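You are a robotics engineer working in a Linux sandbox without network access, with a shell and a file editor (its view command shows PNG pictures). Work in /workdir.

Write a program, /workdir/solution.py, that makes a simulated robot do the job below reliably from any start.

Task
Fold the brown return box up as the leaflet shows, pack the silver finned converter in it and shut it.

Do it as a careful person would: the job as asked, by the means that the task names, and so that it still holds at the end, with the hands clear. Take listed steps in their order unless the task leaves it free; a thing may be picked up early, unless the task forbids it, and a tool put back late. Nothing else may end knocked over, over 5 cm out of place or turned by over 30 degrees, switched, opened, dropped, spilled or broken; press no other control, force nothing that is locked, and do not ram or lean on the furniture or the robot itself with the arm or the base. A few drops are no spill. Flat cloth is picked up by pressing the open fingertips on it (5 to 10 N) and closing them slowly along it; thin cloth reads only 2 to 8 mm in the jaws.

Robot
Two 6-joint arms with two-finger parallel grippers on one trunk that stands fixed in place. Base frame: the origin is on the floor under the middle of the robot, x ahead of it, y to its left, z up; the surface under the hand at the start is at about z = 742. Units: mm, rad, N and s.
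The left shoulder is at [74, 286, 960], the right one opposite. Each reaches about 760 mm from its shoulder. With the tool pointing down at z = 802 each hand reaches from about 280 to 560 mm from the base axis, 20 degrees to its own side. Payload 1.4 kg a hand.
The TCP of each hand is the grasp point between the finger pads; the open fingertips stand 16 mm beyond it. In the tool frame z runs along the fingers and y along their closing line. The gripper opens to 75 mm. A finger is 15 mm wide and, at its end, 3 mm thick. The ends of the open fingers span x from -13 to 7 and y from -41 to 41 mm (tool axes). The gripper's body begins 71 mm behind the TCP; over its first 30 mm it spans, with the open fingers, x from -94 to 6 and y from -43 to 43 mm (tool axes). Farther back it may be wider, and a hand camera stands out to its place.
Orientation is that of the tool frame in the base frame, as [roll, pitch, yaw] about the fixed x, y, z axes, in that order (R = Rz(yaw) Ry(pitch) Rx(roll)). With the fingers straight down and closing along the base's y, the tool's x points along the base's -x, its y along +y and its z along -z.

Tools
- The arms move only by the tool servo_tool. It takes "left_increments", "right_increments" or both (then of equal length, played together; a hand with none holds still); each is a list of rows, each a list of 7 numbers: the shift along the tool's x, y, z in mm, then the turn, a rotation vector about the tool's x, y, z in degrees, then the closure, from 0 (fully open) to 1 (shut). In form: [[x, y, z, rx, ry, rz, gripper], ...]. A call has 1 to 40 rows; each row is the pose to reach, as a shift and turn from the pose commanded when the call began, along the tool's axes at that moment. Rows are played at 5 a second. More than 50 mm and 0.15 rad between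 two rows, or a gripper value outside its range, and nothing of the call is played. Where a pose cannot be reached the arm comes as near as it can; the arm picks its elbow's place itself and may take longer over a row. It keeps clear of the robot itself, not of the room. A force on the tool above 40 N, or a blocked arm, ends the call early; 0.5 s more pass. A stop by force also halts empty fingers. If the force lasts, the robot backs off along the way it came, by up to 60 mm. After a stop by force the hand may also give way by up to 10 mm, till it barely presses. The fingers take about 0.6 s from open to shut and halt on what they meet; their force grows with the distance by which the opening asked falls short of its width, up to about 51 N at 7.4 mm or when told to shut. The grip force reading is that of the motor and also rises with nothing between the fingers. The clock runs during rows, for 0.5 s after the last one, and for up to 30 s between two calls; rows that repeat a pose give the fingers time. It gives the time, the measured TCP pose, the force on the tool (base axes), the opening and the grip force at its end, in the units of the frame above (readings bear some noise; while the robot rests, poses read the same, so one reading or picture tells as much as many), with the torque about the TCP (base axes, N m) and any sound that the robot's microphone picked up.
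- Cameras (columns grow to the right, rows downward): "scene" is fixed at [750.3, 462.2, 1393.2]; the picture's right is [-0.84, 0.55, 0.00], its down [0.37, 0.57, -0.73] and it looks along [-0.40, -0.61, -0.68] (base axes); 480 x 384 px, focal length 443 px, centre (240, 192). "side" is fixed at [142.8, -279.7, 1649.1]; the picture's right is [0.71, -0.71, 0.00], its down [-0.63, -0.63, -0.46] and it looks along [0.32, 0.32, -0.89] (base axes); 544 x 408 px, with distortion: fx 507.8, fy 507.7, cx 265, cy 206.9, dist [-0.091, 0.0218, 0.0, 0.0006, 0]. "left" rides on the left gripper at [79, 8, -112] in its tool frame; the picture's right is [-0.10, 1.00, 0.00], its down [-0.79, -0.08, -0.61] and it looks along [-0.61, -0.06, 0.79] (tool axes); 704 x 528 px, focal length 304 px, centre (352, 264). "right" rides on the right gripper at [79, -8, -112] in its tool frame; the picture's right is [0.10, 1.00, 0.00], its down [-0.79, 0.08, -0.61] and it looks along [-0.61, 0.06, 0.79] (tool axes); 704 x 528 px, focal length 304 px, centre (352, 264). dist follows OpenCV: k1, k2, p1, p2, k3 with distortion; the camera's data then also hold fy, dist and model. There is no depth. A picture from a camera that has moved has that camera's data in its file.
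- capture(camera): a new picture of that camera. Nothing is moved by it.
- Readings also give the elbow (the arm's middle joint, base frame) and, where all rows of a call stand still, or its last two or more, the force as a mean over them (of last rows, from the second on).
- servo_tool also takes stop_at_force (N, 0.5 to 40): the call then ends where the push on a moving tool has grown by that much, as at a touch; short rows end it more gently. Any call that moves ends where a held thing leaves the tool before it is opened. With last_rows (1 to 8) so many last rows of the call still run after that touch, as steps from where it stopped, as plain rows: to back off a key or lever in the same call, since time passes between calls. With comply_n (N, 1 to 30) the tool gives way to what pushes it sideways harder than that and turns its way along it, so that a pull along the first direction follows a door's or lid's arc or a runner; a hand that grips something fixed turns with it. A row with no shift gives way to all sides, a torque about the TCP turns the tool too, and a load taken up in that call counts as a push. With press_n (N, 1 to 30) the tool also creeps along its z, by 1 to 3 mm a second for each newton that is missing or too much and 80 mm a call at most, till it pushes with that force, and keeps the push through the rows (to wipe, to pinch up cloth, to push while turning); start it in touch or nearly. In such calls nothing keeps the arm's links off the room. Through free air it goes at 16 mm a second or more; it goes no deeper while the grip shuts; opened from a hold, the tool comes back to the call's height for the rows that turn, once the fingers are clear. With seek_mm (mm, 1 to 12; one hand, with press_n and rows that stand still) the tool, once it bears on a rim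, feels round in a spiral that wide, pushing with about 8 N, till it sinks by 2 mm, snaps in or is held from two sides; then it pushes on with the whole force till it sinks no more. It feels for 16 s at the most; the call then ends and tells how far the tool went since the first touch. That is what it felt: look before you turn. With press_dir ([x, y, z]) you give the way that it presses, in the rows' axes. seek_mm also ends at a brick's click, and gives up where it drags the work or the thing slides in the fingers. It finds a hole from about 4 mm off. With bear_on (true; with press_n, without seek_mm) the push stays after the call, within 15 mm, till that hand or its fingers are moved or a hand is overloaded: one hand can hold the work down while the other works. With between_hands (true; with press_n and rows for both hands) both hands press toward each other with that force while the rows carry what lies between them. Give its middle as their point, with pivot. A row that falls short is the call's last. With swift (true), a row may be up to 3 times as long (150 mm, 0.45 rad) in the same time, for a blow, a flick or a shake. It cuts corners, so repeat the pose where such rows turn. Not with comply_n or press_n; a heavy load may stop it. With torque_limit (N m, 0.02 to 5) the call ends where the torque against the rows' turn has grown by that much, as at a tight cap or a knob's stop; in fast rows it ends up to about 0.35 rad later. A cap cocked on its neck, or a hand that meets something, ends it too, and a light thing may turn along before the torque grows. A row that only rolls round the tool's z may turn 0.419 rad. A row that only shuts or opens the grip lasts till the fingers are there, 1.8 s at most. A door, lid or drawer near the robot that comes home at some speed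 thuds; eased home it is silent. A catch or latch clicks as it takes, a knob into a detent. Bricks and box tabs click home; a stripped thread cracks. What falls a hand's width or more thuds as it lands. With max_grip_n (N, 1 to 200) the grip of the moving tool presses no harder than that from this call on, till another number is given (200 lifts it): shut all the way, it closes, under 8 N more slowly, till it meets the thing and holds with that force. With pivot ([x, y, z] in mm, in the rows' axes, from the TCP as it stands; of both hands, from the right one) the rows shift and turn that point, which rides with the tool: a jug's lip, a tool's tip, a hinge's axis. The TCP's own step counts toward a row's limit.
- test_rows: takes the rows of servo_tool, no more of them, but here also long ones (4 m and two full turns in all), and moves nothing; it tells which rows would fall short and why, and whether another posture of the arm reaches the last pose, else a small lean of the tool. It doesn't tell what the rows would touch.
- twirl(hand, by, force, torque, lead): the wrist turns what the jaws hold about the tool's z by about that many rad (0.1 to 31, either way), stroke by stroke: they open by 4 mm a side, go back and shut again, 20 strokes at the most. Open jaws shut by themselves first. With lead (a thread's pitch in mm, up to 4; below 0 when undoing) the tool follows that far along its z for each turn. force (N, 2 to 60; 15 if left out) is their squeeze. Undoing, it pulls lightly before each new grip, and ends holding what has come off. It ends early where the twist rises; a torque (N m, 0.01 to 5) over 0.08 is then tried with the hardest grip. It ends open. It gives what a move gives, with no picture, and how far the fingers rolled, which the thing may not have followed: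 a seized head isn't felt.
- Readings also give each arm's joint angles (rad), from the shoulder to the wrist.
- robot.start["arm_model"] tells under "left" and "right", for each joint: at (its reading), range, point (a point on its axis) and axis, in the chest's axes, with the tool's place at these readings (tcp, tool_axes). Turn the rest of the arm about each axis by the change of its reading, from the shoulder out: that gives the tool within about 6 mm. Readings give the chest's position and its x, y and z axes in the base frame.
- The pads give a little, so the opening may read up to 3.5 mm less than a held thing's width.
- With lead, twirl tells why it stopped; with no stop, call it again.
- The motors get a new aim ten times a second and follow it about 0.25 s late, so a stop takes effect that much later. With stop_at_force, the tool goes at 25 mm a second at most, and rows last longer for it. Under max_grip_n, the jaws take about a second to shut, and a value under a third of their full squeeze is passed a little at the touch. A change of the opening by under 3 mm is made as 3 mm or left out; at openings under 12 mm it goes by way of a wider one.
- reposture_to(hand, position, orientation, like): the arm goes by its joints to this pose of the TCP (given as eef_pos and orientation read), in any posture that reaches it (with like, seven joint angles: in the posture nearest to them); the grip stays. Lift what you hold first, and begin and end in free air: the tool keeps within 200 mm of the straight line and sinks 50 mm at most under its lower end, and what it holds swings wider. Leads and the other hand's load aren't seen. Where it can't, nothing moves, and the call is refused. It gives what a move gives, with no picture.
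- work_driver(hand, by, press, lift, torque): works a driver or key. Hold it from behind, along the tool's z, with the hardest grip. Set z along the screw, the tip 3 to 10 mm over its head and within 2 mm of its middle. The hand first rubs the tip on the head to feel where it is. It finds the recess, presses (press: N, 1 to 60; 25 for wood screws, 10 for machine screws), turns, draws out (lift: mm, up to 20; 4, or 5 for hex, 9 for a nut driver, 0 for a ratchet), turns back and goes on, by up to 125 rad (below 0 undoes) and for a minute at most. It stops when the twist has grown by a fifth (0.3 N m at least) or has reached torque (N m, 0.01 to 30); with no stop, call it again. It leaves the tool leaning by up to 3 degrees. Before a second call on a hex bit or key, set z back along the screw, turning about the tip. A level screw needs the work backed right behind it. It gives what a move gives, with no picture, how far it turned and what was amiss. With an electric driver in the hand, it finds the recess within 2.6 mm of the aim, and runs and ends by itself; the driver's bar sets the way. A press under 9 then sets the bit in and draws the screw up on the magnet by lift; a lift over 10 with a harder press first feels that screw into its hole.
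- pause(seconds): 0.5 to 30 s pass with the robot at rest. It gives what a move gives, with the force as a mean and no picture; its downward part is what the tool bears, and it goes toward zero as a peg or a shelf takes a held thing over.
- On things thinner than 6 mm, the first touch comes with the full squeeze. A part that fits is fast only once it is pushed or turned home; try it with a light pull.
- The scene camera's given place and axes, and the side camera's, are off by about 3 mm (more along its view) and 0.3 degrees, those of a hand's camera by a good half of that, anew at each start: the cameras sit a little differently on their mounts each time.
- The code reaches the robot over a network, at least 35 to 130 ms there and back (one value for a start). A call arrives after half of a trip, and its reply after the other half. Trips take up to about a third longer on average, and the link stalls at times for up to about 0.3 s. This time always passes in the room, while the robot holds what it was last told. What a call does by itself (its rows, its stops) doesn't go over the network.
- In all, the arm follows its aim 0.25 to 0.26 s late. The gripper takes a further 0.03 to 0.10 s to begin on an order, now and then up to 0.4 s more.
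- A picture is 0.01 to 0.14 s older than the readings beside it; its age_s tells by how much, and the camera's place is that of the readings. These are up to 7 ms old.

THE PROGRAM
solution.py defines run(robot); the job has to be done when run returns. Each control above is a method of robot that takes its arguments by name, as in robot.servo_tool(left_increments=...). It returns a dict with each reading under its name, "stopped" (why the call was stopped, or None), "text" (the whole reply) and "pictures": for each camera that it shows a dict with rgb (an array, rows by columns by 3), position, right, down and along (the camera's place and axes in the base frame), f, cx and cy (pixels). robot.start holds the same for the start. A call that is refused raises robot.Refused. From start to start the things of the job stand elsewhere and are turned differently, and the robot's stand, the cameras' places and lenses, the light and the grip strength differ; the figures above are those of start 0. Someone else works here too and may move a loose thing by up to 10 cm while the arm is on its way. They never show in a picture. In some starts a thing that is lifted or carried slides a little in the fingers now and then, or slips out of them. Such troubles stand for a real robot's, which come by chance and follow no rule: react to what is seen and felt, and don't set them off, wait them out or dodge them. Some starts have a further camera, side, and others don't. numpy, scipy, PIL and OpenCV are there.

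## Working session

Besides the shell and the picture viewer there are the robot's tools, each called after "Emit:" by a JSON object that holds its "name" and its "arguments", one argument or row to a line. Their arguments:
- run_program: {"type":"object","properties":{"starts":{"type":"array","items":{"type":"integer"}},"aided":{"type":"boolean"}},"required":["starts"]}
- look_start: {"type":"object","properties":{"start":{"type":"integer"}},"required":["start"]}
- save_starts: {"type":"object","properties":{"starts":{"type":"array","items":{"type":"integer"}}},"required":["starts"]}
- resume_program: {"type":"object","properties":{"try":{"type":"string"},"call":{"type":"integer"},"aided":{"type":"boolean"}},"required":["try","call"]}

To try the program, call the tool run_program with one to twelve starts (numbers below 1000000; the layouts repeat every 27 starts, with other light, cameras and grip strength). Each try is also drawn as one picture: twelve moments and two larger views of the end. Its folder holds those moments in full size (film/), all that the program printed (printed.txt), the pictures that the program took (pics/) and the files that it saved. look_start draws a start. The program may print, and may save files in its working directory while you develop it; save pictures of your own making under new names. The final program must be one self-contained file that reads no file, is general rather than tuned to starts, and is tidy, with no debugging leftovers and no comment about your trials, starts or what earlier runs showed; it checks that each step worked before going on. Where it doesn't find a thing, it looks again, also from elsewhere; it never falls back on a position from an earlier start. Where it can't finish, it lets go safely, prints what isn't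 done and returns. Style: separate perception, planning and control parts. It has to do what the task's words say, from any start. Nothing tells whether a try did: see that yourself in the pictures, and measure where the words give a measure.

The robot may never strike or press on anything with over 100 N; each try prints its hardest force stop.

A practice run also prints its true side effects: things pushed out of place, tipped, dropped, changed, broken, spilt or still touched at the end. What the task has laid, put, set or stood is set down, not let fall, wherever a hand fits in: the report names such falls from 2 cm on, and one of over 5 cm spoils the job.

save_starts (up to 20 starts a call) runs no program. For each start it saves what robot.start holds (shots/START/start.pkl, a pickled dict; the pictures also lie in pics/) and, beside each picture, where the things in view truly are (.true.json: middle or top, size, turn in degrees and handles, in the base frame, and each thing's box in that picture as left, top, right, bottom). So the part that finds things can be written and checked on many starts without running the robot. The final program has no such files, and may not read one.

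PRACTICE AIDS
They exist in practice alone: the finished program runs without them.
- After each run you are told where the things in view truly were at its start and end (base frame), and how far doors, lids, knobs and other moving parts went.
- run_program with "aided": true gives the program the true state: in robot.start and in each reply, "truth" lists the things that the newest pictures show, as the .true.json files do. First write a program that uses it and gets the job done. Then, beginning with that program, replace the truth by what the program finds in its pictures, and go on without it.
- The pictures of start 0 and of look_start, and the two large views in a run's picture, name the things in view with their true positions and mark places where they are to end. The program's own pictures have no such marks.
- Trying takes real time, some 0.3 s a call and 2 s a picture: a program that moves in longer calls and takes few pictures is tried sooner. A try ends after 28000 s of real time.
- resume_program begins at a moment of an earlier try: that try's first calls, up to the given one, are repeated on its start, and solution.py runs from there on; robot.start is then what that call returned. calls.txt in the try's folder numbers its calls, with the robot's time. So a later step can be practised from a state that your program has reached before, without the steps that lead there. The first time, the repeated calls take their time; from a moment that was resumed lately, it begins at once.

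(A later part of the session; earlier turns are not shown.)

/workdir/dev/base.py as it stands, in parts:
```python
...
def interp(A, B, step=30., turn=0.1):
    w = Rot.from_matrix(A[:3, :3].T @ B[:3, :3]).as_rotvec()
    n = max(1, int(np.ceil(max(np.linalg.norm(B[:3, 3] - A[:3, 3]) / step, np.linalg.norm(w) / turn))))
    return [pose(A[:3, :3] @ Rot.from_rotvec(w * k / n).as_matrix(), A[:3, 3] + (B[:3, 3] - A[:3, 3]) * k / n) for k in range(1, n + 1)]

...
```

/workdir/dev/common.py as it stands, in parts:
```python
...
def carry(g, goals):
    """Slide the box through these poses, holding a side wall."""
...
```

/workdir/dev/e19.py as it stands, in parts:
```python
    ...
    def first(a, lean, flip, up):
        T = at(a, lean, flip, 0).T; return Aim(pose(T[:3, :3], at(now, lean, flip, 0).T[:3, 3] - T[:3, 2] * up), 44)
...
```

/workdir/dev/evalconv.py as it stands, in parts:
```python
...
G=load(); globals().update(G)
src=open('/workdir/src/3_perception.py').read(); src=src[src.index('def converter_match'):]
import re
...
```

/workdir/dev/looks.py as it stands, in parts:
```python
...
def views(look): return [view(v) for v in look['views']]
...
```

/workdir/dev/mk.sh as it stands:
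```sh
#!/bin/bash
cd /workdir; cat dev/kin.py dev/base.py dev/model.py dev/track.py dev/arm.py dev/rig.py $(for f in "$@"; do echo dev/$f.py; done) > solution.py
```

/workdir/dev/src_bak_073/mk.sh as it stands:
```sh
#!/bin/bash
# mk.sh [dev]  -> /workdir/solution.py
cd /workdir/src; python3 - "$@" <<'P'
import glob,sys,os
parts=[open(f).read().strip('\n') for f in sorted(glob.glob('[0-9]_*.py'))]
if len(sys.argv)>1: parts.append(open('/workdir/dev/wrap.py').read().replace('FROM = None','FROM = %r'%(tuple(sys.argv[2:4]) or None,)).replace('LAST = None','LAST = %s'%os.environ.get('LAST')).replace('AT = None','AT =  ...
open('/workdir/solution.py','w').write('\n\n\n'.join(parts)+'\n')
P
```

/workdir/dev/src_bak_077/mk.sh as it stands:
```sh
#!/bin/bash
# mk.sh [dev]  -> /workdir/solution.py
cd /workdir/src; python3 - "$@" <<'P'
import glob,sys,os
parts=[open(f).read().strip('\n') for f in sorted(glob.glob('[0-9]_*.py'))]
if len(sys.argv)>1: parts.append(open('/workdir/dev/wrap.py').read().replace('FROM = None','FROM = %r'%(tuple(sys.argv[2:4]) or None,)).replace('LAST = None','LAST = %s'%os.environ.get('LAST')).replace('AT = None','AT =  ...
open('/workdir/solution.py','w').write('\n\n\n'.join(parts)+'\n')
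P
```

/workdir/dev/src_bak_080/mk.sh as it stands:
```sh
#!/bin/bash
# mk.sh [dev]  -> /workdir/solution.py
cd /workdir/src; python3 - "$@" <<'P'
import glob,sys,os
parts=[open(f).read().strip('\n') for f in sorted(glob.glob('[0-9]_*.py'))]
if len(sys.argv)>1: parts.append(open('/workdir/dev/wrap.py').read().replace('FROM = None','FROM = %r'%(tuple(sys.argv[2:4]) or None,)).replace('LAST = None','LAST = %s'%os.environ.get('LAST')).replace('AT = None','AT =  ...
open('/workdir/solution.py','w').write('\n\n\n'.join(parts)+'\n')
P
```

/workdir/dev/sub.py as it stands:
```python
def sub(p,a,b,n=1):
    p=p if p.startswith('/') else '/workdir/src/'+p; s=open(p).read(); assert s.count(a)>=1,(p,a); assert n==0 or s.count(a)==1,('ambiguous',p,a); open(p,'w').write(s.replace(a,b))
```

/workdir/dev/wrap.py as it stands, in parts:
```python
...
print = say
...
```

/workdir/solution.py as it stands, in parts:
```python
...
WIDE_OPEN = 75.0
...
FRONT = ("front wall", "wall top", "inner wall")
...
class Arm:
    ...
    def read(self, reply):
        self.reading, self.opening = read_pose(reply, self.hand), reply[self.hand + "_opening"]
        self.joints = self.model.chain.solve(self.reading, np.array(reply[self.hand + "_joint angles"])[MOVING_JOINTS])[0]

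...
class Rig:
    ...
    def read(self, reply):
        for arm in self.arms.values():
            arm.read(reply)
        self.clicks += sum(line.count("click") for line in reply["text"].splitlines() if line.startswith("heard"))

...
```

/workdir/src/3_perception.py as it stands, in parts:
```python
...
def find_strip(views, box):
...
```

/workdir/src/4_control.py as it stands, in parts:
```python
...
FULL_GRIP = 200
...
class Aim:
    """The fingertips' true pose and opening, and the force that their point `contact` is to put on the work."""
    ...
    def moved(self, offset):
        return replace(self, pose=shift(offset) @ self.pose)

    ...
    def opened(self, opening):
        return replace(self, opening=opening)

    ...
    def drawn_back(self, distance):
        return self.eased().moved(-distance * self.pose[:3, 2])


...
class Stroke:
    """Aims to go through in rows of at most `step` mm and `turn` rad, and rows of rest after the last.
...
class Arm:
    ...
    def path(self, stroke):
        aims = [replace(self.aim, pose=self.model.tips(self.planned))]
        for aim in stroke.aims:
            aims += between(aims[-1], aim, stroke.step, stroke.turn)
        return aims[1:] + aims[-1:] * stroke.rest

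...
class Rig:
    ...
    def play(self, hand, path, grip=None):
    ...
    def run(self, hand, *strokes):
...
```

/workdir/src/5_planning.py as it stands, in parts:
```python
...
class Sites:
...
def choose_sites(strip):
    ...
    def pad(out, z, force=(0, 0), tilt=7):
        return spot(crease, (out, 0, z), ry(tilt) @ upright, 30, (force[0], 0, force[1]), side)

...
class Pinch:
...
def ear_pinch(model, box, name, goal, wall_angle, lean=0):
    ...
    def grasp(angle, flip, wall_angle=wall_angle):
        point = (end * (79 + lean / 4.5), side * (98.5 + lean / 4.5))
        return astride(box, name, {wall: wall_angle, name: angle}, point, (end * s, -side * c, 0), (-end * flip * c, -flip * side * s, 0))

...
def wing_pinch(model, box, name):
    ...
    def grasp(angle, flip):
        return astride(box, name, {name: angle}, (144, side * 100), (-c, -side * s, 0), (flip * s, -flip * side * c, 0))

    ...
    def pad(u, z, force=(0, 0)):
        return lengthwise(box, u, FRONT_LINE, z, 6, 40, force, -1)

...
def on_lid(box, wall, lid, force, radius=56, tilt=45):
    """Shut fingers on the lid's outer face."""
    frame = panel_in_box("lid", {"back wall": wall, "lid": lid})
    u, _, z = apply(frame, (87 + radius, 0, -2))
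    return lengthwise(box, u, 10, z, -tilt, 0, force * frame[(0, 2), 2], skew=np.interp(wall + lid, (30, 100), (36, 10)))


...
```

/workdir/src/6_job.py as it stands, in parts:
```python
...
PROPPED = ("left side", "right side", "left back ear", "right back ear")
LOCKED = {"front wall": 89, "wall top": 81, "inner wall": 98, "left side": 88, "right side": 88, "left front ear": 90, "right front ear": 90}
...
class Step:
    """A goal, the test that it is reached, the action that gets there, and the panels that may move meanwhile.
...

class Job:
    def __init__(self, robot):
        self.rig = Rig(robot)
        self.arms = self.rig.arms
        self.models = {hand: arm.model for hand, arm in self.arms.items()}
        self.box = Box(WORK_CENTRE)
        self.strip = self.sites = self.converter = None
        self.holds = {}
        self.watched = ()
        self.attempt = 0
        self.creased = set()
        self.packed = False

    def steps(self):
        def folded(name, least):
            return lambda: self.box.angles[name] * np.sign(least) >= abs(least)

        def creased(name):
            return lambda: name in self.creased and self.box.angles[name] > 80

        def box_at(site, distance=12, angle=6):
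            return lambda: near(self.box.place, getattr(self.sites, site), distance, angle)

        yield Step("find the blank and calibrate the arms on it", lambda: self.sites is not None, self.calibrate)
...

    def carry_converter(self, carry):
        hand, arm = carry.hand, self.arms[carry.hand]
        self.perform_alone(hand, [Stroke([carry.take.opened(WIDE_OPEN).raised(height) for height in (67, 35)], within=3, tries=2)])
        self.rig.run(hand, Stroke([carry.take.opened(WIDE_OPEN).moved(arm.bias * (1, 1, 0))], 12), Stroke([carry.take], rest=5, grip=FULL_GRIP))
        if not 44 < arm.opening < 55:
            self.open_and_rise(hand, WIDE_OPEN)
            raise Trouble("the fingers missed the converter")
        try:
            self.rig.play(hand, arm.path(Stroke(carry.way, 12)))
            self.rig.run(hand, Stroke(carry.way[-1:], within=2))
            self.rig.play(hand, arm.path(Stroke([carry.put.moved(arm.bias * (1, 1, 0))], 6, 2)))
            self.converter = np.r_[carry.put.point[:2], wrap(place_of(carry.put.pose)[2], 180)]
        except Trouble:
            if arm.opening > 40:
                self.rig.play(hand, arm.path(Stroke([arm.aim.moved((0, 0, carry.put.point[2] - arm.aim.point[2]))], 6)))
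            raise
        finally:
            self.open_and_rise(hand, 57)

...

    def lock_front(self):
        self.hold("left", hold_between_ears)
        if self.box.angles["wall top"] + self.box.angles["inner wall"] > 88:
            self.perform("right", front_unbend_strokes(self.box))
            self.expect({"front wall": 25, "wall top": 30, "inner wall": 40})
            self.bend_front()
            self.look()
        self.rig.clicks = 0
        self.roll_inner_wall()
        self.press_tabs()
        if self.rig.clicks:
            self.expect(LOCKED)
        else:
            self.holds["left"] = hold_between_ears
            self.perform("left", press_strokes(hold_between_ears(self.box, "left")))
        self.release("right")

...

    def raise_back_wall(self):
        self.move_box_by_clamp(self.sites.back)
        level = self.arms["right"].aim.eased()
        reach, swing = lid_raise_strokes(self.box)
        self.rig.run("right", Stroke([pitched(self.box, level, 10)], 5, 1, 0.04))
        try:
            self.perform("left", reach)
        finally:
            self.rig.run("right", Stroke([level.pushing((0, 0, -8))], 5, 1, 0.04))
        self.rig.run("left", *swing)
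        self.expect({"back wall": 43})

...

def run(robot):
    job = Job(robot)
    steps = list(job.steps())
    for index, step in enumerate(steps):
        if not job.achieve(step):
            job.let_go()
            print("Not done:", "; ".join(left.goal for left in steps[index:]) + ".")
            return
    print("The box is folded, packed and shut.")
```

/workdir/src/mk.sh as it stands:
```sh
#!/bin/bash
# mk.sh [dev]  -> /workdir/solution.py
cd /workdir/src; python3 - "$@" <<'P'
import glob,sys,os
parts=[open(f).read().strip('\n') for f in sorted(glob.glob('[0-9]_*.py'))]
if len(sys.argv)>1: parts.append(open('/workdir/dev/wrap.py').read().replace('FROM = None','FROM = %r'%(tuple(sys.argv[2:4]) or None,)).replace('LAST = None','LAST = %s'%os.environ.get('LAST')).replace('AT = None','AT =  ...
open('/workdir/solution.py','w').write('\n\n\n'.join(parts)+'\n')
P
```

```bash
cd /workdir; src/mk.sh; python3 - <<'P'
import ast
src=open('solution.py').read()
t=ast.parse(src)
for n in ast.walk(t):
    if isinstance(n,(ast.FunctionDef,ast.ClassDef)) and not ast.get_docstring(n) and n.end_lineno-n.lineno>=9:
        print(n.lineno,n.name,n.end_lineno-n.lineno)
for i,l in enumerate(src.split('\n'),1):
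    if len(l)>140: print(i,len(l),l)
P
grep -n -i -E "start [0-9]|trial|earlier run|debug|TODO|open\(|pickle|truth" solution.py
```

```text
725 find_strip 11
1050 choose_sites 10
1282 ear_pinch 9
1658 Job 467
153 __init__ 9
457 __init__ 20
565 climb 11
935 play 23
1659 __init__ 10
1671 steps 38
1916 carry_converter 17
1989 lock_front 15
2077 raise_back_wall 10
1224 141         Stroke([pad(38, 0, (-2, -3)), pad(37, 0, (-0.4 * firmness, -3)), pad(36, 0, (-0.7 * firmness, -5)), pad(35, 0, (-firmness, -5))], 3),
1367 141                     take = [Stroke([first.drawn_back(55), first.drawn_back(2)]), Stroke([Aim(grasp(box, 76), 14), Aim(grasp(box), 0)], 8, 2)]
1403 145         Stroke([pad(-129, 0, (2, -3)), pad(-128, 0, (0.4 * firmness, -3)), pad(-127, 0, (0.7 * firmness, -4)), pad(-127, 0, (firmness, -4))], 3),
1558 151         Stroke([on_lid(box, wall, 0, 1.5, np.interp(wall, (20, 70), (68, 58)), np.interp(wall, (20, 70), (56, 45))) for wall in range(15, 91, 5)], 10),
1638 141 LOCKED = {"front wall": 89, "wall top": 81, "inner wall": 98, "left side": 88, "right side": 88, "left front ear": 90, "right front ear": 90}
1693 142         yield Step("crease the front wall's top", lambda: sum(self.box.angles[name] for name in FRONT) > 65, self.bend_front, FRONT + PROPPED)
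1694 145         yield Step("roll the inner wall in and its tabs into their slots", folded("front wall", 76), self.lock_front, FRONT + PROPPED, 5, LOCKED)
1919 144         self.rig.run(hand, Stroke([carry.take.opened(WIDE_OPEN).moved(arm.bias * (1, 1, 0))], 12), Stroke([carry.take], rest=5, grip=FULL_GRIP))
```

```bash
cd /workdir; cat src/5_planning.py
```

```text
# ------------------------------------------------------------------------------------- planning

WORK_CENTRE = np.array([380.0, 80.0, 0.0])
SHELF_FRONT, SHELF_TOP = 165, 850
CONVERTER_WEIGHT = 2.5
HAND_CORNERS = np.array([(x, s * y, z) for s in (1, -1) for x, y, z in
                         [(0, 42, 0), (-94, 50, -66), (-94, 50, -107), (102, 25, -108), (102, 25, -150), (-44, 31, -200)]])


@dataclass(frozen=True)
class Sites:
    """Places on the bench that both hands reach, each turned so that the creases to be folded suit the wrists."""

    sides: np.ndarray
    front: np.ndarray
    back: np.ndarray
    right_wing: np.ndarray
    left_wing: np.ndarray
    creasing: np.ndarray
    packing: np.ndarray
    parking: np.ndarray


def choose_sites(strip):
    y_lengthwise = np.clip(92, strip.right + 194, strip.left - 140)
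    y = np.clip(62, strip.right + 175, strip.left - 125)
    x_front = max(np.interp(y, (62, 85), (385, 374)), strip.front + 125)
    x_parking = min(max(560, x_front + 148), strip.back - 62)
    x_back = np.clip(x_parking - 175, 358, 385)
    y_clear_of_parking = strip.right + np.interp(x_parking - x_back, (140, 190), (230, 175))
    y_wings = np.clip(-10, strip.right + 128, strip.left - 220)
    places = [(366, y_lengthwise, -3), (x_front, y, 90), (x_back, max(y, y_clear_of_parking), 90), (395, y_wings, 120), (425, y_wings, 92),
              (375, y, 82), (x_back - 8, max(50, y_clear_of_parking), 89), (x_parking, strip.right + 47, 0)]
    return Sites(*np.array(places, float))


def covers(box, place, margin):
    """Whether the flat blank comes within the margin of a place."""
    return norm(apply(box.frame, at_height(EDGE_POINTS, 0))[:, :2] - place[:2], axis=1).min() < margin


def facing(azimuth, tilt):
    """Fingers pointing down and, by the tilt, toward the azimuth, with the camera behind them."""
    return rz(azimuth) @ ry(-tilt) @ DOWN


def spot(frame, point, rotation, opening, force=(0, 0, 0), finger=0, x=0):
    """An aim in a frame's axes, for the pad of one finger (1 or -1) or for the middle between them."""
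    contact = np.array([x, finger * opening / 2, 0.0])
    return Aim(frame @ pose(rotation, point - rotation @ contact), opening, frame[:3, :3] @ force, contact)


def lengthwise(box, u, v, z, tilt, opening=0, force=(0, 0), finger=0, skew=0):
    """An aim with the jaws closing along u and the fingers tilted toward +u; the force is along u and z."""
    rotation = rz(skew) @ ry(-tilt) @ rz(-90) @ DOWN
    return spot(box.frame, (u, v, z), rotation, opening, (force[0], 0, force[1]), finger)


def reachable(model, poses, margin=0.06):
    """How many of the poses, from the first on, the hand can go through."""
    joints = model.posture(poses[0], margin)
    for count, T in enumerate(poses):
        joints = None if joints is None else model.solve(T, joints, margin)
        if joints is None:
            return count
    return len(poses)


def clear_of_shelf(T, margin=20):
    corners = apply(T, HAND_CORNERS)
    return ((corners[:, 0] > SHELF_FRONT + margin) | (corners[:, 2] > SHELF_TOP + margin)).all()


def feasible(model, aims, margin):
    """Whether the hand can go through all the aims, clear of the robot's shelf."""
    poses = [aim.pose for aim in aims]
    return all(map(clear_of_shelf, poses)) and reachable(model, poses, margin) == len(poses)


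def perch(hand, place, out=165, height=165, opening=0):
    """Where a hand waits beside a place, with its camera looking at it."""
    side = SIDE_OF[hand]
    position = (np.clip(place[0] - 35, 270, 420), place[1] + side * out, TABLE + height)
    return Aim(pose(rx(-side * 20) @ DOWN, position), opening)


def aside(hand, place):
    """Where a hand waits while the other one needs all the room."""
    return Aim(pose(facing(0, 15), (320, place[1] + SIDE_OF[hand] * 300, TABLE + 220)), 0)


def calibration_aims(model, hand, box, count=20):
    """Views of the blank from postures as unlike as may be, in an order that keeps the moves short."""
    random, middle = np.random.default_rng(0), (box.place + WORK_CENTRE) / 2
    outline, found = apply(box.frame, at_height(EDGE_POINTS[::8], 0)), []
    for _ in range(6000):
        x, y, z, heading, tilt, lean, roll = random.uniform((-70, -100, 85, -50, -10, -25, -100), (70, 100, 170, 50, 55, 25, 100))
        T = pose(rz(heading - SIDE_OF[hand] * 50) @ ry(-tilt) @ rx(lean) @ rz(roll) @ DOWN, (middle[0] + x, middle[1] + y, TABLE + z))
        offsets = apply(T, HAND_CORNERS) - (*box.place[:2], TABLE)
        high_enough = (offsets[:, 2] > np.where(np.abs(offsets[:, 1]) > 170, 150, 80)).all()
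        safe = high_enough and offsets[:, 0].max() < 170 and (SIDE_OF[hand] * offsets[:, 1]).min() > -150
        local = apply(inv(T @ inv(FINGERTIPS) @ model.mount), outline)
        sideways, down = (local[:, :2] / np.maximum(local[:, 2:], 1)).T
        in_view = (np.abs(sideways) < 1.05) & (down > -0.78) & ((down < -0.2) | ((down < 0.2) & (np.abs(sideways) > 0.62)))
        if safe and in_view.mean() > 0.55 and clear_of_shelf(T, 45) and len(found) < 6 * count:
            joints = model.posture(T, 0.12)
            if joints is not None:
                found.append((joints * (2, 2, 2, 1, 1, 0.6), Aim(T, WIDE_OPEN)))
    chosen = found[:1]
    while len(chosen) < min(count, len(found)):
        chosen.append(max(found, key=lambda view: min(norm(view[0] - other[0]) for other in chosen)))
    return [aim for _, aim in sorted(chosen, key=lambda view: view[0][5])]


def drag_route(strip, box, goal):
    """Places that take the flat blank toward the goal, clear of the strip's border and of the parked converter.

    The blank turns with the fingers only while it slides, so it goes to and fro for as long as the turn needs."""
    across = apply(pose(rz(box.place[2])), at_height(EDGE_POINTS, 0))[:, 1]
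    y = np.clip(goal[1], strip.right + 80 - across[EDGE_POINTS[:, 0] > 90].min(), strip.left + 5 - across.max())
    end, turn = np.array([goal[0], y]), np.clip(wrap(goal[2] - box.place[2]), -50, 50)
    rounds = int(np.ceil((abs(turn) / 0.12 - norm(end - box.place[:2]) - 25) / 100))
    points = np.array([box.place[:2], end] + [end + (50 if strip.back > 680 else -50, 0), end] * rounds)
    travel = np.r_[0, np.cumsum(norm(np.diff(points, axis=0), axis=1))]
    return np.c_[points, box.place[2] + turn * travel / max(travel[-1], 1)]


def drag_strokes(models, route):
    """The hand that slides the flat blank along the route under its fingertips, and its strokes."""
    for u in (0, -30, 30):
        for hand in sorted(HANDS, key=lambda h: -SIDE_OF[h] * route[0][1]):
            heading = np.clip(-SIDE_OF[hand] * 60 + route[0][2], -80, 80) - route[0][2]
            aims = [spot(on_table(place), (u, 0, 3), facing(heading, 0), 70, (0, 0, -15)) for place in route]
            if feasible(models[hand], [aims[0].raised(70), *aims], 0.12):
                return hand, slide_strokes(aims)
    raise Trouble("the blank is out of reach")


def slide_strokes(aims):
    """Press on a thing and slide it along under the fingertips, pulling as hard as the bench's friction asks."""
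    slide = []
    for start, end in zip(aims, aims[1:]):
        pull = 6.3 * (end.point - start.point) / max(norm(end.point - start.point), 5)
        slide += [start, start.pushing(start.force + pull), end.pushing(end.force + pull)]
    return press_strokes(aims[0]) + [Stroke(slide, 6, 2, 0.04), Stroke(aims[-1:], 5, 2), lift_stroke(aims[-1])]


def press_strokes(aim):
    return [Stroke([aim.raised(67), aim.raised(11)]), Stroke([aim.eased(), aim.pushing(aim.force * (0, 0, 0.5)), aim], 5)]


def lift_stroke(aim, height=70):
    return Stroke([aim.eased(0.5), aim.eased(), aim.raised(height)], 20, 0)


def hold_on_base(box, hand):
    """The holder also pushes across the base, against the finger that prises the far side."""
    side = SIDE_OF[hand]
    return spot(box.frame, (0, side * 52, 3), facing(-side * 82, 36 + 3 * side), 45, (0, -side * 7, -22), x=7)


def hold_on_lid(box, hand):
    side = SIDE_OF[hand]
    return spot(box.frame, (150, side * 72, 3), facing(-side * 70, 33), 40, (0, 0, -15), x=7)


def hold_between_ears(box, hand):
    return lengthwise(box, 34, 12, 5, -44, force=(0, -27))


def hold_on_front_wall(box, hand, force=24):
    return lengthwise(box, -35, -10, 40, 70, force=(0, -force))


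def side_strokes(box, hand, firmness):
    """A finger pad prises the side's edge off the bench by friction, if need be, goes under it and sweeps it over."""
    side, width, effort = SIDE_OF[hand], 38, 3.5
    crease, upright = box.frame @ pose(rz(side * 90), (0, side * 81.5, 0)), rz(-side * 90) @ DOWN

    def pad(out, z, force=(0, 0), tilt=7):
        return spot(crease, (out, 0, z), ry(tilt) @ upright, 30, (force[0], 0, force[1]), side)

    def prised(angle, push):
        c, s = cos_sin(0.75 * angle)
        lift = min(angle / 14, 1.3) * effort + min(angle / 2 - 2, 1.5)
        return pad((width - 2) * c, width * np.sin(angle * DEG), (-push * c - lift * s, -push * s + lift * c))

    def swept(angle, load=1.0):
        (c, s), (cd, sd) = cos_sin(angle), cos_sin(max(angle, 60))
        lift = effort * load
        push = lift / np.tan(np.clip(angle + 30, 16, 90) * DEG)
        z = max(1.5 + width * s - 1.5 * c - 8 * sd, 0.5)
        return pad(width * c + 1.5 * s - 8 * cd, z, (-push * c - lift * s, -push * s + lift * c), 30)

    prise = [
        Stroke([pad(48, 70), pad(47, 14)]),
        Stroke([pad(45, 1, (0, -3))], 5),
        Stroke([pad(38, 0, (-2, -3)), pad(37, 0, (-0.4 * firmness, -3)), pad(36, 0, (-0.7 * firmness, -5)), pad(35, 0, (-firmness, -5))], 3),
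        Stroke([prised(angle, np.interp(angle, (18, 42), (0.86 * firmness, 6))) for angle in range(0, 43, 3)], 5),
        Stroke([prised(42, 3), pad(36, 21), pad(48, 16)], 6, 0),
    ]
    return (prise if box.angles[hand + " side"] < 16 else [Stroke([pad(52, 70, tilt=30), pad(50, 16, tilt=30)])]) + [
        Stroke([pad(48, 3, tilt=30), pad(45, 0, (0, -4), 30), pad(34, 0, (-3, -4), 30), pad(32, 0, (-4, -3), 30)], 3),
        Stroke([swept(angle) for angle in (*range(16, 48, 4), *range(48, 149, 10))], 10, 2),
        Stroke([swept(125, 0), swept(100, 0), pad(10, 43, tilt=30), pad(18, 75, tilt=30)], 12, 0),
    ]


def astride(box, name, angles, point, fingers, camera):
    """The pose of fingertips on both faces of a panel, at a point and along directions of the flat blank."""
    fingers, camera = np.array(fingers, float), np.array(camera, float)
    rotation = np.array([camera, np.cross(fingers, camera), fingers]).T
    return box.folded(angles).panels[name] @ pose(rotation, (*point, CARD / 2))


def spring_back(angle):
    """Where a crease comes to rest after it has been folded to that angle."""
    return 0.6 * np.sign(angle) * max(abs(angle) - 13, 0)


@dataclass(frozen=True)
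class Pinch:
    """Strokes that take a panel by its faces, turn it to `angle` and let it go."""

    take: list
    turn: list
    let_go: list
    angle: float


def plan_pinch(model, grasp, position, now, goal, flips=(1, -1), least_skew=0):
    """A pinch that gets far toward the goal; grasp(angle, flip) is the fingertips' pose on the panel.

    Where the wrist needs it, the jaws come onto the panel askew and wider open; they turn it as they shut."""
    way, options = np.sign(goal - now), []
    step = 5 * way
    for flip in flips:
        for skew in range(least_skew, 31 + least_skew // 2, 5):
            angles = np.r_[np.arange(now + skew * way, goal, step), goal]
            first = Aim(pose(grasp(angles[0], flip)[:3, :3], position) @ shift((skew / 6, 0, 0)), 40 + skew / 6)
            count = reachable(model, [first.drawn_back(52).pose] + [grasp(a, flip) for a in angles]) - 1
            if count > 0:
                options.append((angles[count - 1] * way - skew, flip, angles[:count], first))
                break
    if not options:
        raise Trouble("a panel is out of reach")
    _, flip, angles, first = max(options, key=lambda option: option[:2])
    rest = spring_back(angles[-1])
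    held = [Aim(grasp(a, flip), 0) for a in angles]
    back = [Aim(grasp(a, flip), 0) for a in np.r_[np.arange(angles[-1], rest, -1.4 * step), rest]]
    loose = back[-1].opened(20)
    return Pinch([Stroke([first.drawn_back(52), first.drawn_back(2)], 15), Stroke([held[0].opened(14), held[0]], 8, 2)],
                 [Stroke(held, 8, 2)], [Stroke(back + [loose] * 3 + [loose.drawn_back(55).opened(24)], 12, 0)], angles[-1])


def ear_pinch(model, box, name, goal, wall_angle, lean=0):
    wall, side, end = PANELS[name][0], SIDE_OF[name.split()[0]], 1 if "back" in name else -1
    c, s = cos_sin(lean)

    def grasp(angle, flip, wall_angle=wall_angle):
        point = (end * (79 + lean / 4.5), side * (98.5 + lean / 4.5))
        return astride(box, name, {wall: wall_angle, name: angle}, point, (end * s, -side * c, 0), (-end * flip * c, -flip * side * s, 0))

    now = box.angles[name]
    return plan_pinch(model, grasp, grasp(now, 1, box.angles[wall])[:3, 3], now, goal)


def wing_pinch(model, box, name):
    side, (c, s) = SIDE_OF[name.split()[0]], cos_sin(25)

    def grasp(angle, flip):
        return astride(box, name, {name: angle}, (144, side * 100), (-c, -side * s, 0), (flip * s, -flip * side * c, 0))

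    now = box.angles[name]
    return plan_pinch(model, grasp, grasp(now, 1)[:3, 3], now, 160, (1,), 35 if side > 0 and now < 20 else 0)


def flap_pinch(model, box):
    """The lid is lowered as the flap comes up, which spares the wrist."""
    raised = box.angles["back wall"]

    def grasp(angle, flip):
        angles = {"back wall": np.interp(angle, (0, 40, 100), (raised, raised - 2, 8)), "flap": angle}
        return astride(box, "flap", angles, (188, 40), (-1, 0, 0), (0, flip, 0))

    now = box.angles["flap"]
    return plan_pinch(model, grasp, astride(box, "flap", {}, (188, 40), (-1, 0, 0), (0, 1, 0))[:3, 3], now, 140, (1,))


def wing_squeeze_strokes(box, name):
    """Open jaws astride the lid sweep the wing down onto it and squeeze the crease; the last stroke lets go."""
    side, lid = SIDE_OF[name.split()[0]], box.panels["lid"]
    skew, outside, over = (0, -38, 16) if side > 0 else (15, -28, 30)

    def jaws(inward, opening, low=0, back=0, push=0, dip=5):
        rotation = ry(-dip) @ rz(skew) @ np.array([[0, 0, -1], [1, 0, 0], [0, -1, 0]])
        position = np.array([137, side * (77 - inward), low + opening / 2]) - back * rotation[:, 2]
        return Aim(lid @ pose(rotation, position), opening, -side * push * lid[:3, 1])

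    return [
        Stroke([jaws(outside, 60, -26, 75), jaws(outside, 60, -26), jaws(outside, 28, -8)], 10, 2),
        Stroke([jaws(outside + 20, 28, -7), jaws(outside + 32, 24, -2, push=1.5)], 5),
        Stroke([jaws(over, 21, 1, push=2.5)], 5, 2),
        Stroke([jaws(over, 0, 5, dip=0)], 5, 5),
        Stroke([jaws(over, 22)] * 2 + [jaws(over - 10, 60, -14)] * 2 + [jaws(over - 10, 60, -14, 85)], 12),
    ]


def ear_squeeze_strokes(box, name):
    """Open jaws astride the side wall sweep its back ear up to it and squeeze the crease; the last stroke lets go."""
< truncated lines 311-320 >
...ide=-3)], 5, 5),
        Stroke([jaws(17, 24)] * 2 + [jaws(20, 24, 48), jaws(20, 24, 85)], 12, 0),
    ]


def carry_by_side(models, box, goal):
    """The hand and the pinch on a side wall that slide the box farthest toward the goal, and where it gets to."""
    way = np.r_[goal[:2] - box.place[:2], wrap(goal[2] - box.place[2])]
    count = int(max(norm(way[:2]) / 25, abs(way[2]) / 10)) + 1
    boxes, options = [box.at(box.place + way * k / count) for k in range(count + 1)], []
    for hand in HANDS:
        for wall, side in (("left side", 1), ("right side", -1)):
            for flip in (1, -1):
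                def grasp(b, angle=78, up=0):
                    return astride(b, wall, {wall: angle}, (0, side * (99.5 + up)), (0, -side, 0), (-flip, 0, 0))

                first = Aim(pose(grasp(box)[:3, :3], grasp(box, box.angles[wall] + 3)[:3, 3]), 36)
                poses = [first.drawn_back(55).pose] + [grasp(b, up=2) for b in boxes]
                reached = min(reachable(models[hand], poses), sum(np.cumprod([clear_of_shelf(T) for T in poses]))) - 1
                if box.angles[wall] > 45 and reached > 1:
                    loose = Aim(grasp(boxes[reached - 1], 75), 20)
                    take = [Stroke([first.drawn_back(55), first.drawn_back(2)]), Stroke([Aim(grasp(box, 76), 14), Aim(grasp(box), 0)], 8, 2)]
                    slide = [Stroke([Aim(T, 0) for T in poses[1:reached + 1]], 10, 2, 0.08)]
                    let_go = [Stroke([loose] * 3 + [loose.drawn_back(55).opened(24)], 12, 0)]
                    options.append(((reached, hand, side, flip), Pinch(take, slide, let_go, 78), boxes[reached - 1]))
    if not options:
        raise Trouble("the box's sides are out of reach")
    rank, pinch, end = max(options, key=lambda option: option[0])
    return rank[1], pinch, end


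FRONT_LINE = 12


def panel_in_box(name, angles):
    """The pose of a panel in the box's own frame."""
    box = Box(np.zeros(3)).folded(angles)
    return inv(box.frame) @ box.panels[name]


def inner_wall_frame(wall, top, inner):
    return panel_in_box("inner wall", {"front wall": wall, "wall top": top, "inner wall": inner})


def front_lift_strokes(box, firmness):
    """A finger pad prises the three front panels off the bench by friction on their edge and lifts them."""
    def pad(u, z, force=(0, 0)):
        return lengthwise(box, u, FRONT_LINE, z, 6, 40, force, -1)

    def lifted(t):
        inner = min(12, 0.3 * t)
        u, _, z = apply(inner_wall_frame(0.4 * t, 0.6 * t - inner, inner), (-129, 0, 0))
        return pad(u + 2, z, (np.interp(z, (15, 50), (firmness, 5)), np.interp(z, (0, 10, 30), (1, 2, 1.5))))

    return [
        Stroke([pad(-139, 70), pad(-138, 14)]),
        Stroke([pad(-136, 1, (0, -3))], 5),
        Stroke([pad(-129, 0, (2, -3)), pad(-128, 0, (0.4 * firmness, -3)), pad(-127, 0, (0.7 * firmness, -4)), pad(-127, 0, (firmness, -4))], 3),
        Stroke([lifted(t) for t in range(0, 25, 2)], 5),
        Stroke([lifted(t) for t in range(26, 61, 3)], 5),
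        Stroke([pad(-95, 54, (3.5, 1)), pad(-60, 62, (3, 0))], 5),
        Stroke([pad(-95, 52), pad(-125, 52), pad(-155, 50), pad(-160, 100)], 8, 0),
    ]


def behind_inner_wall(box, wall, bend, tilt, opening, force, radius):
    """The nearer finger's back on the inner wall, which is bent by `bend` from the front wall."""
    top = np.interp(bend, (0, 20, 70, 150, 180), (0, 10, 58, 72, 90))
    frame = inner_wall_frame(wall, top, bend - top)
    u, _, z = apply(frame, (-94 - radius, 0, 0)) - np.interp(wall + bend, (120, 200), (3, 0)) * (ry(-tilt) @ (1, 0, 0))
    return lengthwise(box, u, FRONT_LINE, z, tilt, opening, force * frame[(0, 2), 2], 1)


def front_bend_strokes(box):
    """Stand the front wall against the ears and crease its top, then let it spring back."""
    def finger(u, z, force=(0, 0), opening=34):
        return lengthwise(box, u, FRONT_LINE, z, 32, opening, force, 1)

    def under(radius, angle, force=(0, 0)):
        c, s = cos_sin(angle)
        return finger(-49 - radius * c, max(radius * s, 12), force, 34 if radius < 70 else 14)

    behind = partial(behind_inner_wall, box)
    wall, bent = min(box.angles["front wall"], 50), np.clip(box.angles["wall top"] + box.angles["inner wall"], 5, 30)
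    bends = ((bent + 8, 32, 34, 4, 18), (40, 32, 36, 5.5, 22), (55, 32, 38, 6, 25), (72, 30, 39, 7, 25), (85, 30, 39, 8, 25))
    return [
        Stroke([finger(-155, 90, opening=14), under(108, wall - 12), under(91, wall - 14), under(76, wall - 8),
                under(68, wall + 1, (2, 1)), under(66, max(wall + 5, 47), (2.5, 1))], 8),
        Stroke([behind(angle, bent + 5, 32, 34, 2.6, 15) for angle in range(62, 87, 6)], 6),
        Stroke([behind(92, *bend) for bend in bends], within=2, tries=2),
        Stroke([behind(90, 60, 32, 40, 2, 25), behind(75, 45, 32, 40, 0, 25), finger(-60, 68), finger(-100, 66), finger(-110, 100)], 8),
    ]


def front_unbend_strokes(box):
    """Hook a sprung inner wall from inside and lay it back, or it would sweep the ears along as the wall rises."""
    def tip(u, z, force=(0, 0)):
        return lengthwise(box, u, FRONT_LINE, z, 0, 0, force)

    def inside(top, inner, force):
        frame = inner_wall_frame(0, top, inner)
        u, _, z = apply(frame, (-120, 0, CARD + 2))
        return tip(u, z, -force * frame[(0, 2), 2])

    return [
        Stroke([tip(-16, 90), tip(-16, 36)], 15),
        Stroke([tip(-30, 36, (-1, 0)), tip(-55, 36, (-1, 0)), inside(52, 56, 1), inside(30, 40, 1), inside(14, 25, 1)], 5, 3),
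        Stroke([inside(30, 40, 0), tip(-70, 42), tip(-55, 90)], 8, 0),
    ]


def front_roll_strokes(box):
    """Roll the inner wall over the ears and down into the box, so that the doubled wall comes between the jaws."""
    def behind(wall, least_bend, more_bend, *values):
        return behind_inner_wall(box, wall, max(least_bend, bent + more_bend), *values, 28)

    wall, bent = min(box.angles["front wall"], 53), box.angles["wall top"] + box.angles["inner wall"]
    rising = ((wall - 13, 40, -5, 0), (wall - 7, 44, 0, 0), (wall + 5, 52, 4, 1), (58, 52, 5, 1), (70, 60, 8, 2))
    rising = [behind(*angles, 32, 42, force) for *angles, force in rising]
    rolls = ((80, 68, 10, 32, 42, 3), (85, 76, 13, 32, 42, 4), (87, 90, 18, 28, 42, 7), (88, 104, 24, 20, 40, 8), (88, 120, 34, 10, 36, 8))
    return [
        Stroke([rising[0].moved(box.frame[:3, :3] @ (-20, 0, 50))] + rising, 6),
        Stroke([behind(*roll) for roll in rolls], within=2, tries=2),
        Stroke([lengthwise(box, -51.5, FRONT_LINE, 6, 0, 29, (0, -6), -1)], 4),
    ]


def front_squeeze_strokes(box):
    """Draw the inner wall to the front wall by its very edge, and lift it as the tabs come over the base."""
    def jaws(z, opening, up):
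        return lengthwise(box, -51, FRONT_LINE, z, 0, opening, (0, up), -1)

    return [Stroke([jaws(5, 23, -4), jaws(5, 18, -3), jaws(7, 14, 0)], 1),
            Stroke([on_front_wall(box, 16, 14, 4, FRONT_LINE, 10)], 3, 0, 0.06),
            Stroke([on_front_wall(box, 18, 0, 3, FRONT_LINE, 10)], rest=5, grip=35)]


def on_front_wall(box, z, opening, up=0, v=0, lean=0):
    """Jaws astride the doubled front wall."""
    return spot(box.frame, (-45.7, v, z), rx(lean) @ rz(-90) @ DOWN, opening, (0, 0, up))


def tab_strokes(box, grip):
    """Strokes that slide lightly down the doubled wall, which drags the tabs into their slots, and strokes that let it be."""
    def jaws(z, opening, up):
        return on_front_wall(box, z, opening, up, FRONT_LINE, 10)

    slide = [Stroke([jaws(18 - k, 0, -2 * k) for k in range(1, 13)], rest=2, grip=grip), Stroke([jaws(6, 0, -push) for push in (16, 8, 3)])]
    return slide, [Stroke([jaws(8, 14, 0)], rest=3, grip=FULL_GRIP), Stroke([jaws(14, 14, 0)], 3, 2)]


def regrip_strokes(box):
    """Take the doubled wall anew, low enough to draw the tabs over the base."""
    def jaws(opening):
        return on_front_wall(box, 14, opening, 0, FRONT_LINE, 10)

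    return [Stroke([jaws(15)], within=3, grip=FULL_GRIP), Stroke([jaws(0)], rest=5)]


def wall_top_strokes(box):
    """The left finger's flared edge comes across the doubled wall's top, from over the box, and presses on it."""
    def bar(u, z, force=0, v=58):
        return spot(box.frame, (u, v, z), facing(192, 55) @ rz(-122), 0, (0, 0, -force))

    return [
        Stroke([bar(35, 90, v=45), bar(-25, 64)], 15, 0),
        Stroke([bar(-52, 54)], within=2, tries=2),
        Stroke([bar(-52, 43), *(bar(-52, 41, force) for force in (4, 8, 11, 14))], 3, 2),
    ]


def off_wall_top_strokes(box, aim):
    """The finger rises straight up before it draws back, for its edge bites into the card."""
    above = aim.raised(TABLE + 58 - aim.point[2])
    away = [above.moved(box.frame[:3, :3] @ offset) for offset in ((25, 0, 16), (85, 7, 34))]
    return [Stroke([aim.eased(0.5), aim.eased(), above], 8, 2), Stroke([above], within=4), Stroke(away, 8, 1)]


def pitched(box, aim, angle):
    """The aim of the hand on the front wall that tips the box up on that wall's foot."""
    foot = box.frame @ shift((-50.5, 0, 0))
    return Aim(foot @ pose(ry(-angle)) @ inv(foot) @ aim.pose, aim.opening)


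def lid_raise_strokes(box):
    """Shut fingers go under the lid while the box is tipped, and then swing the back wall up with it."""
    def tip(u, z, tilt, force=(0, 0)):
        return lengthwise(box, u, 0, z, -tilt, 0, force, skew=np.interp(u, (60, 160), (0, 34)))

    def under(radius, angle, force=0):
        c, s = cos_sin(angle)
        return tip(49 + radius * c, 1.5 + radius * s, np.interp(angle, (20, 70), (56, 45)), (-force * s, force * c))

    reach = [Stroke([tip(235, 90, 56), tip(232, 18, 56)]),
             Stroke([under(135, 6), under(132, 14, 1), under(130, 20, 1)], 8)]
    swing = [Stroke([under(np.interp(angle, (20, 60), (130, 115)), angle, 1.4) for angle in range(25, 81, 5)], 10),
             Stroke([under(115, angle, 1.6) for angle in (85, 90, 95, 100)], 10, 2),
             Stroke([under(115, angle) for angle in range(90, 29, -10)] + [tip(215, 60, 50), tip(215, 150, 45)], 15)]
    return reach, swing


def on_lid(box, wall, lid, force, radius=56, tilt=45):
    """Shut fingers on the lid's outer face."""
    frame = panel_in_box("lid", {"back wall": wall, "lid": lid})
    u, _, z = apply(frame, (87 + radius, 0, -2))
    return lengthwise(box, u, 10, z, -tilt, 0, force * frame[(0, 2), 2], skew=np.interp(wall + lid, (30, 100), (36, 10)))


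def lid_over_strokes(box):
    """Stand the back wall up and bring the lid half way over, so that its wings enter the box."""
    return [
        Stroke([lengthwise(box, u, 10, z, -56, skew=36) for u, z in ((214, 100), (208, 14), (155, 14))], 12),
        Stroke([on_lid(box, wall, 0, 1.5, np.interp(wall, (20, 70), (68, 58)), np.interp(wall, (20, 70), (56, 45))) for wall in range(15, 91, 5)], 10),
        Stroke([on_lid(box, 90, lid, np.interp(lid, (0, 12), (1.8, 3))) for lid in range(0, 46, 5)], 6),
    ]


def tuck_strokes(box):
    """Strokes for each hand in turn: the left lowers the lid while the right guides the flap behind the front wall."""
    def tip(u, z, tilt, force=0):
        return lengthwise(box, u, 0, z, tilt, 0, (force, 0))

    flush = lengthwise(box, -31, -10, 41, 72, force=(0, -8))
    return [
        ("right", Stroke([tip(-45, 55, 68), tip(-80, 55, 50), tip(-80, 52, 15)], 10)),
        ("left", Stroke([on_lid(box, 90, lid, 3) for lid in (55, 63)], within=1.5)),
        ("right", Stroke([tip(-62, 49, 15)], within=2, tries=2)),
        ("right", Stroke([tip(-48, 46, 15, 1.5), tip(-36, 44, 22, 3)], within=1.5)),
        ("left", Stroke([on_lid(box, 90, lid, 3.5) for lid in (70, 77)], within=1.5)),
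        ("right", Stroke([tip(-60, 60, 30), tip(-100, 90, 35)], 8)),
        ("right", Stroke([flush.raised(34), flush.raised(17)])),
        ("right", Stroke([flush.eased(), flush.eased(0.6), flush], 4, 2)),
        ("left", Stroke([on_lid(box, 90, 90, 0).raised(height) for height in (18, 70)], 5)),
        ("right", Stroke([flush.eased(), flush.raised(14), flush.raised(50)], 3)),
    ]


@dataclass(frozen=True)
class Carry:
    """The hand that carries the converter, and its aims: on the converter where it lies, on the way, and at the goal."""

    hand: str
    take: Aim
    way: list
    put: Aim


def plan_carry(models, start, turning_point, goal, floor=0.0, height=15.0):
    """The most upright grip that takes the converter low over the bench to a point with room to turn it,
    from there at `height` to the goal, and down onto the floor; None if there is no such grip."""
    least = wrap(goal[2] - start[2], 180)
    for tilt in (0, 10, 20, 28, -10, -20):
        for hand in HANDS[::-1]:
            for flip in (0, 180):
                grip = rz(flip) @ (9 * np.tan(tilt * DEG), 0, 3 + abs(tilt) / 14)
                for turn in (least, least - np.copysign(180, least)):
                    def held(position, share, z):
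                        frame = shift((0, 0, z)) @ on_table((*position[:2], start[2] + share * turn))
                        return Aim(frame @ pose(facing(flip, tilt), grip), 0, np.array([0, 0, CONVERTER_WEIGHT]))

                    take, put = held(start, 0, 0).eased(), held(goal, 1, floor).pushing((0, 0, -3))
                    way = [held(start, 0, 15), *(held(turning_point, share, 15) for share in np.linspace(0, 1, 7)),
                           held(turning_point, 1, height), held(goal, 1, height)]
                    if feasible(models[hand], [take.raised(67), take, *way, put, put.raised(70)], 0.08):
                        return Carry(hand, take, way, put)
    return None


def plan_parking(models, strip, parking, start):
    """A carry to the parking place or, failing that, to a place on the way where a better grip may be had."""
    far, close = ((min(start[0] + ahead, 430), strip.right + 85, 45) for ahead in (85, 50))
    for turning_point, goal in ((far, parking), (far, (far[0], *parking[1:])), (far, far), (close, (close[0], *parking[1:]))):
        carry = plan_carry(models, start, turning_point, goal)
        if carry is not None:
            return carry
    return None


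def converter_slide_strokes(models, place):
    """The hand that slides the converter from where no grip reaches it toward the middle of the bench, and its strokes."""
    way = np.array([80 * np.sign(WORK_CENTRE[0] - place[0]), 0, 0])
    nearest = np.clip(way @ rz(place[2]), (-28, -12, 0), (28, 12, 0)) + (0, 0, CONVERTER[2])
    for tilt, hand, heading in product((0, -12, -24, 15, 30, 45), HANDS[::-1], (0, 30, -30)):
        start = Aim(pose(facing(heading, tilt), apply(on_table(place), nearest)), 6, np.array([0, 0, -12.0]))
        if feasible(models[hand], [start.raised(67), start.raised(-25), start.moved(way)], 0.08):
            return hand, slide_strokes([start, start.moved(way)])
    raise Trouble("the converter is out of reach")
```

```bash
cd /workdir; cp solution.py dev/solution_pre_tidy.py; cat dev/sub.py; sed -n '722,738p;933,960p' solution.py
```

```text
def sub(p,a,b,n=1):
    p=p if p.startswith('/') else '/workdir/src/'+p; s=open(p).read(); assert s.count(a)>=1,(p,a); assert n==0 or s.count(a)==1,('ambiguous',p,a); open(p,'w').write(s.replace(a,b))
    return np.array([np.argmin(sums[:end + 1]) - 0.5, end - 0.5])


def find_strip(views, box):
    half, scale = 450, 5
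    green = other = 0
    for view in views:
        clear = view.seen & (cv2.dilate(view.silhouette(box), np.ones((9, 9))) == 0)
        green = green + view.top_view(view.mat & clear, box.place, half, scale, TABLE)
        other = other + view.top_view(~view.mat & clear, box.place, half, scale, TABLE)
    votes = np.sign(green - 0.5 * other)
    middle = half // scale
    rows = best_run(votes[:, middle - 15:middle + 35].sum(1))
    columns = best_run(votes[int(rows[0]) + 5:int(rows[1]) - 5].sum(0))
    return Strip(*(box.place[0] - half + scale * columns), *(box.place[1] - half + scale * rows))


        self.clicks += sum(line.count("click") for line in reply["text"].splitlines() if line.startswith("heard"))

    def play(self, hand, path, grip=None):
        arm = self.arms[hand]
        rows = arm.rows(path)
        options = {} if grip is None else {"max_grip_n": grip}
        for first in range(0, len(rows), 40):
            batch = rows[first:first + 40]
            try:
                reply = self.robot.servo_tool(**{hand + "_increments": arm.increments(batch)}, **options)
            except self.robot.Refused as refusal:
                raise Trouble(f"the robot refused a move: {refusal}")
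            arm.reached(batch[-1])
            self.read(reply)
            if reply["stopped"]:
                for each in self.arms.values():
                    each.settle()
                self.adrift.update(HANDS)
                row = re.search(r"row (\d+).*held thing", reply["stopped"])
                if row:
                    raise Slipped([aim for aim, _, _ in rows[first + int(row[1]) - 1:]])
                raise Trouble(reply["stopped"])
            if "out of reach" in reply["text"]:
                self.adrift.add(hand)
                if norm(arm.shortfall(arm.aim)) > 30:
                    raise Trouble(f"the {hand} hand was kept from its path")

    def play_through(self, hand, path, grip=None):
```

```bash
cd /workdir; cat > dev/tidy.py <<'P'
import sys; sys.path.insert(0,'/workdir/dev')
from sub import sub
sub('3_perception.py','def find_strip(views, box):\n','def find_strip(views, box):\n    """The bounds of the free green strip of the bench, by a vote of all views."""\n')
sub('4_control.py','    def play(self, hand, path, grip=None):\n','    def play(self, hand, path, grip=None):\n        """Send a path to one arm; a stop or a pose out of reach is trouble."""\n')
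sub('5_planning.py','def choose_sites(strip):\n','def choose_sites(strip):\n    """The sites, kept inside the free strip and clear of the parked converter."""\n')
sub('5_planning.py','def ear_pinch(model, box, name, goal, wall_angle, lean=0):\n','def ear_pinch(model, box, name, goal, wall_angle, lean=0):\n    """A pinch from above that turns an ear about its upright crease."""\n')
sub('5_planning.py','def wing_pinch(model, box, name):\n','def wing_pinch(model, box, name):\n    """A pinch from the flap\'s end that turns a wing over onto the lid."""\n')
sub('5_planning.py','''        Stroke([pad(38, 0, (-2, -3)), pad(37, 0, (-0.4 * firmness, -3)), pad(36, 0, (-0.7 * firmness, -5)), pad(35, 0, (-firmness, -5))], 3),
''','''        Stroke([pad(38, 0, (-2, -3)), pad(37, 0, (-0.4 * firmness, -3)),
                pad(36, 0, (-0.7 * firmness, -5)), pad(35, 0, (-firmness, -5))], 3),
''')
sub('5_planning.py','''                    take = [Stroke([first.drawn_back(55), first.drawn_back(2)]), Stroke([Aim(grasp(box, 76), 14), Aim(grasp(box), 0)], 8, 2)]
''','''                    take = [Stroke([first.drawn_back(55), first.drawn_back(2)]),
                            Stroke([Aim(grasp(box, 76), 14), Aim(grasp(box), 0)], 8, 2)]
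''')
sub('5_planning.py','''        Stroke([pad(-129, 0, (2, -3)), pad(-128, 0, (0.4 * firmness, -3)), pad(-127, 0, (0.7 * firmness, -4)), pad(-127, 0, (firmness, -4))], 3),
''','''        Stroke([pad(-129, 0, (2, -3)), pad(-128, 0, (0.4 * firmness, -3)),
                pad(-127, 0, (0.7 * firmness, -4)), pad(-127, 0, (firmness, -4))], 3),
''')
sub('5_planning.py','''        Stroke([on_lid(box, wall, 0, 1.5, np.interp(wall, (20, 70), (68, 58)), np.interp(wall, (20, 70), (56, 45))) for wall in range(15, 91, 5)], 10),
''','''        Stroke([on_lid(box, wall, 0, 1.5, np.interp(wall, (20, 70), (68, 58)), np.interp(wall, (20, 70), (56, 45)))
                for wall in range(15, 91, 5)], 10),
''')
sub('6_job.py','''LOCKED = {"front wall": 89, "wall top": 81, "inner wall": 98, "left side": 88, "right side": 88, "left front ear": 90, "right front ear": 90}
''','''LOCKED = {"front wall": 89, "wall top": 81, "inner wall": 98,
          "left side": 88, "right side": 88, "left front ear": 90, "right front ear": 90}
''')
sub('6_job.py','''        yield Step("crease the front wall's top", lambda: sum(self.box.angles[name] for name in FRONT) > 65, self.bend_front, FRONT + PROPPED)
''','''        yield Step("crease the front wall's top", lambda: sum(self.box.angles[name] for name in FRONT) > 65, self.bend_front,
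                   FRONT + PROPPED)
''')
sub('6_job.py','''        yield Step("roll the inner wall in and its tabs into their slots", folded("front wall", 76), self.lock_front, FRONT + PROPPED, 5, LOCKED)
''','''        yield Step("roll the inner wall in and its tabs into their slots", folded("front wall", 76), self.lock_front,
                   FRONT + PROPPED, 5, LOCKED)
''')
sub('6_job.py','''        self.rig.run(hand, Stroke([carry.take.opened(WIDE_OPEN).moved(arm.bias * (1, 1, 0))], 12), Stroke([carry.take], rest=5, grip=FULL_GRIP))
''','''        self.rig.run(hand, Stroke([carry.take.opened(WIDE_OPEN).moved(arm.bias * (1, 1, 0))], 12),
                     Stroke([carry.take], rest=5, grip=FULL_GRIP))
''')
sub('6_job.py','class Job:\n','class Job:\n    """What is known of the box and the converter, and the actions that take them from step to step."""\n\n')
sub('6_job.py','    def steps(self):\n','    def steps(self):\n        """The whole job, in its order."""\n')
sub('6_job.py','    def carry_converter(self, carry):\n','    def carry_converter(self, carry):\n        """Take the converter, check the grip, and set it down at the goal or, after trouble, where it is."""\n')
sub('6_job.py','    def lock_front(self):\n','    def lock_front(self):\n        """Double the front wall over the ears; only a click shows that its tabs are home."""\n')
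sub('6_job.py','    def raise_back_wall(self):\n','    def raise_back_wall(self):\n        """The right hand tips the box, so that the left one gets under the lid and swings it up."""\n')
sub('6_job.py','def run(robot):\n','def run(robot):\n    """Do the steps in their order; where one fails for good, let go and tell what is left."""\n')
P
python3 dev/tidy.py && src/mk.sh && python3 - <<'P'
import ast
def strip(p):
    t=ast.parse(open(p).read())
    for n in ast.walk(t):
        if isinstance(n,(ast.FunctionDef,ast.ClassDef,ast.Module)) and ast.get_docstring(n): n.body=n.body[1:]
    return ast.dump(t)
print(strip('/workdir/solution.py')==strip('/workdir/dev/solution_pre_tidy.py'))
print(max(len(l) for l in open('/workdir/solution.py')))
P
cp solution.py dev/solution_final1.py; tail -15 solution.py
```

```text
True
141
        for hand, stroke in tuck_strokes(self.box):
            self.rig.run(hand, stroke)
        self.expect({"back wall": 88, "lid": 93, "flap": 90})


def run(robot):
    """Do the steps in their order; where one fails for good, let go and tell what is left."""
    job = Job(robot)
    steps = list(job.steps())
    for index, step in enumerate(steps):
        if not job.achieve(step):
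            job.let_go()
            print("Not done:", "; ".join(left.goal for left in steps[index:]) + ".")
            return
    print("The box is folded, packed and shut.")
```

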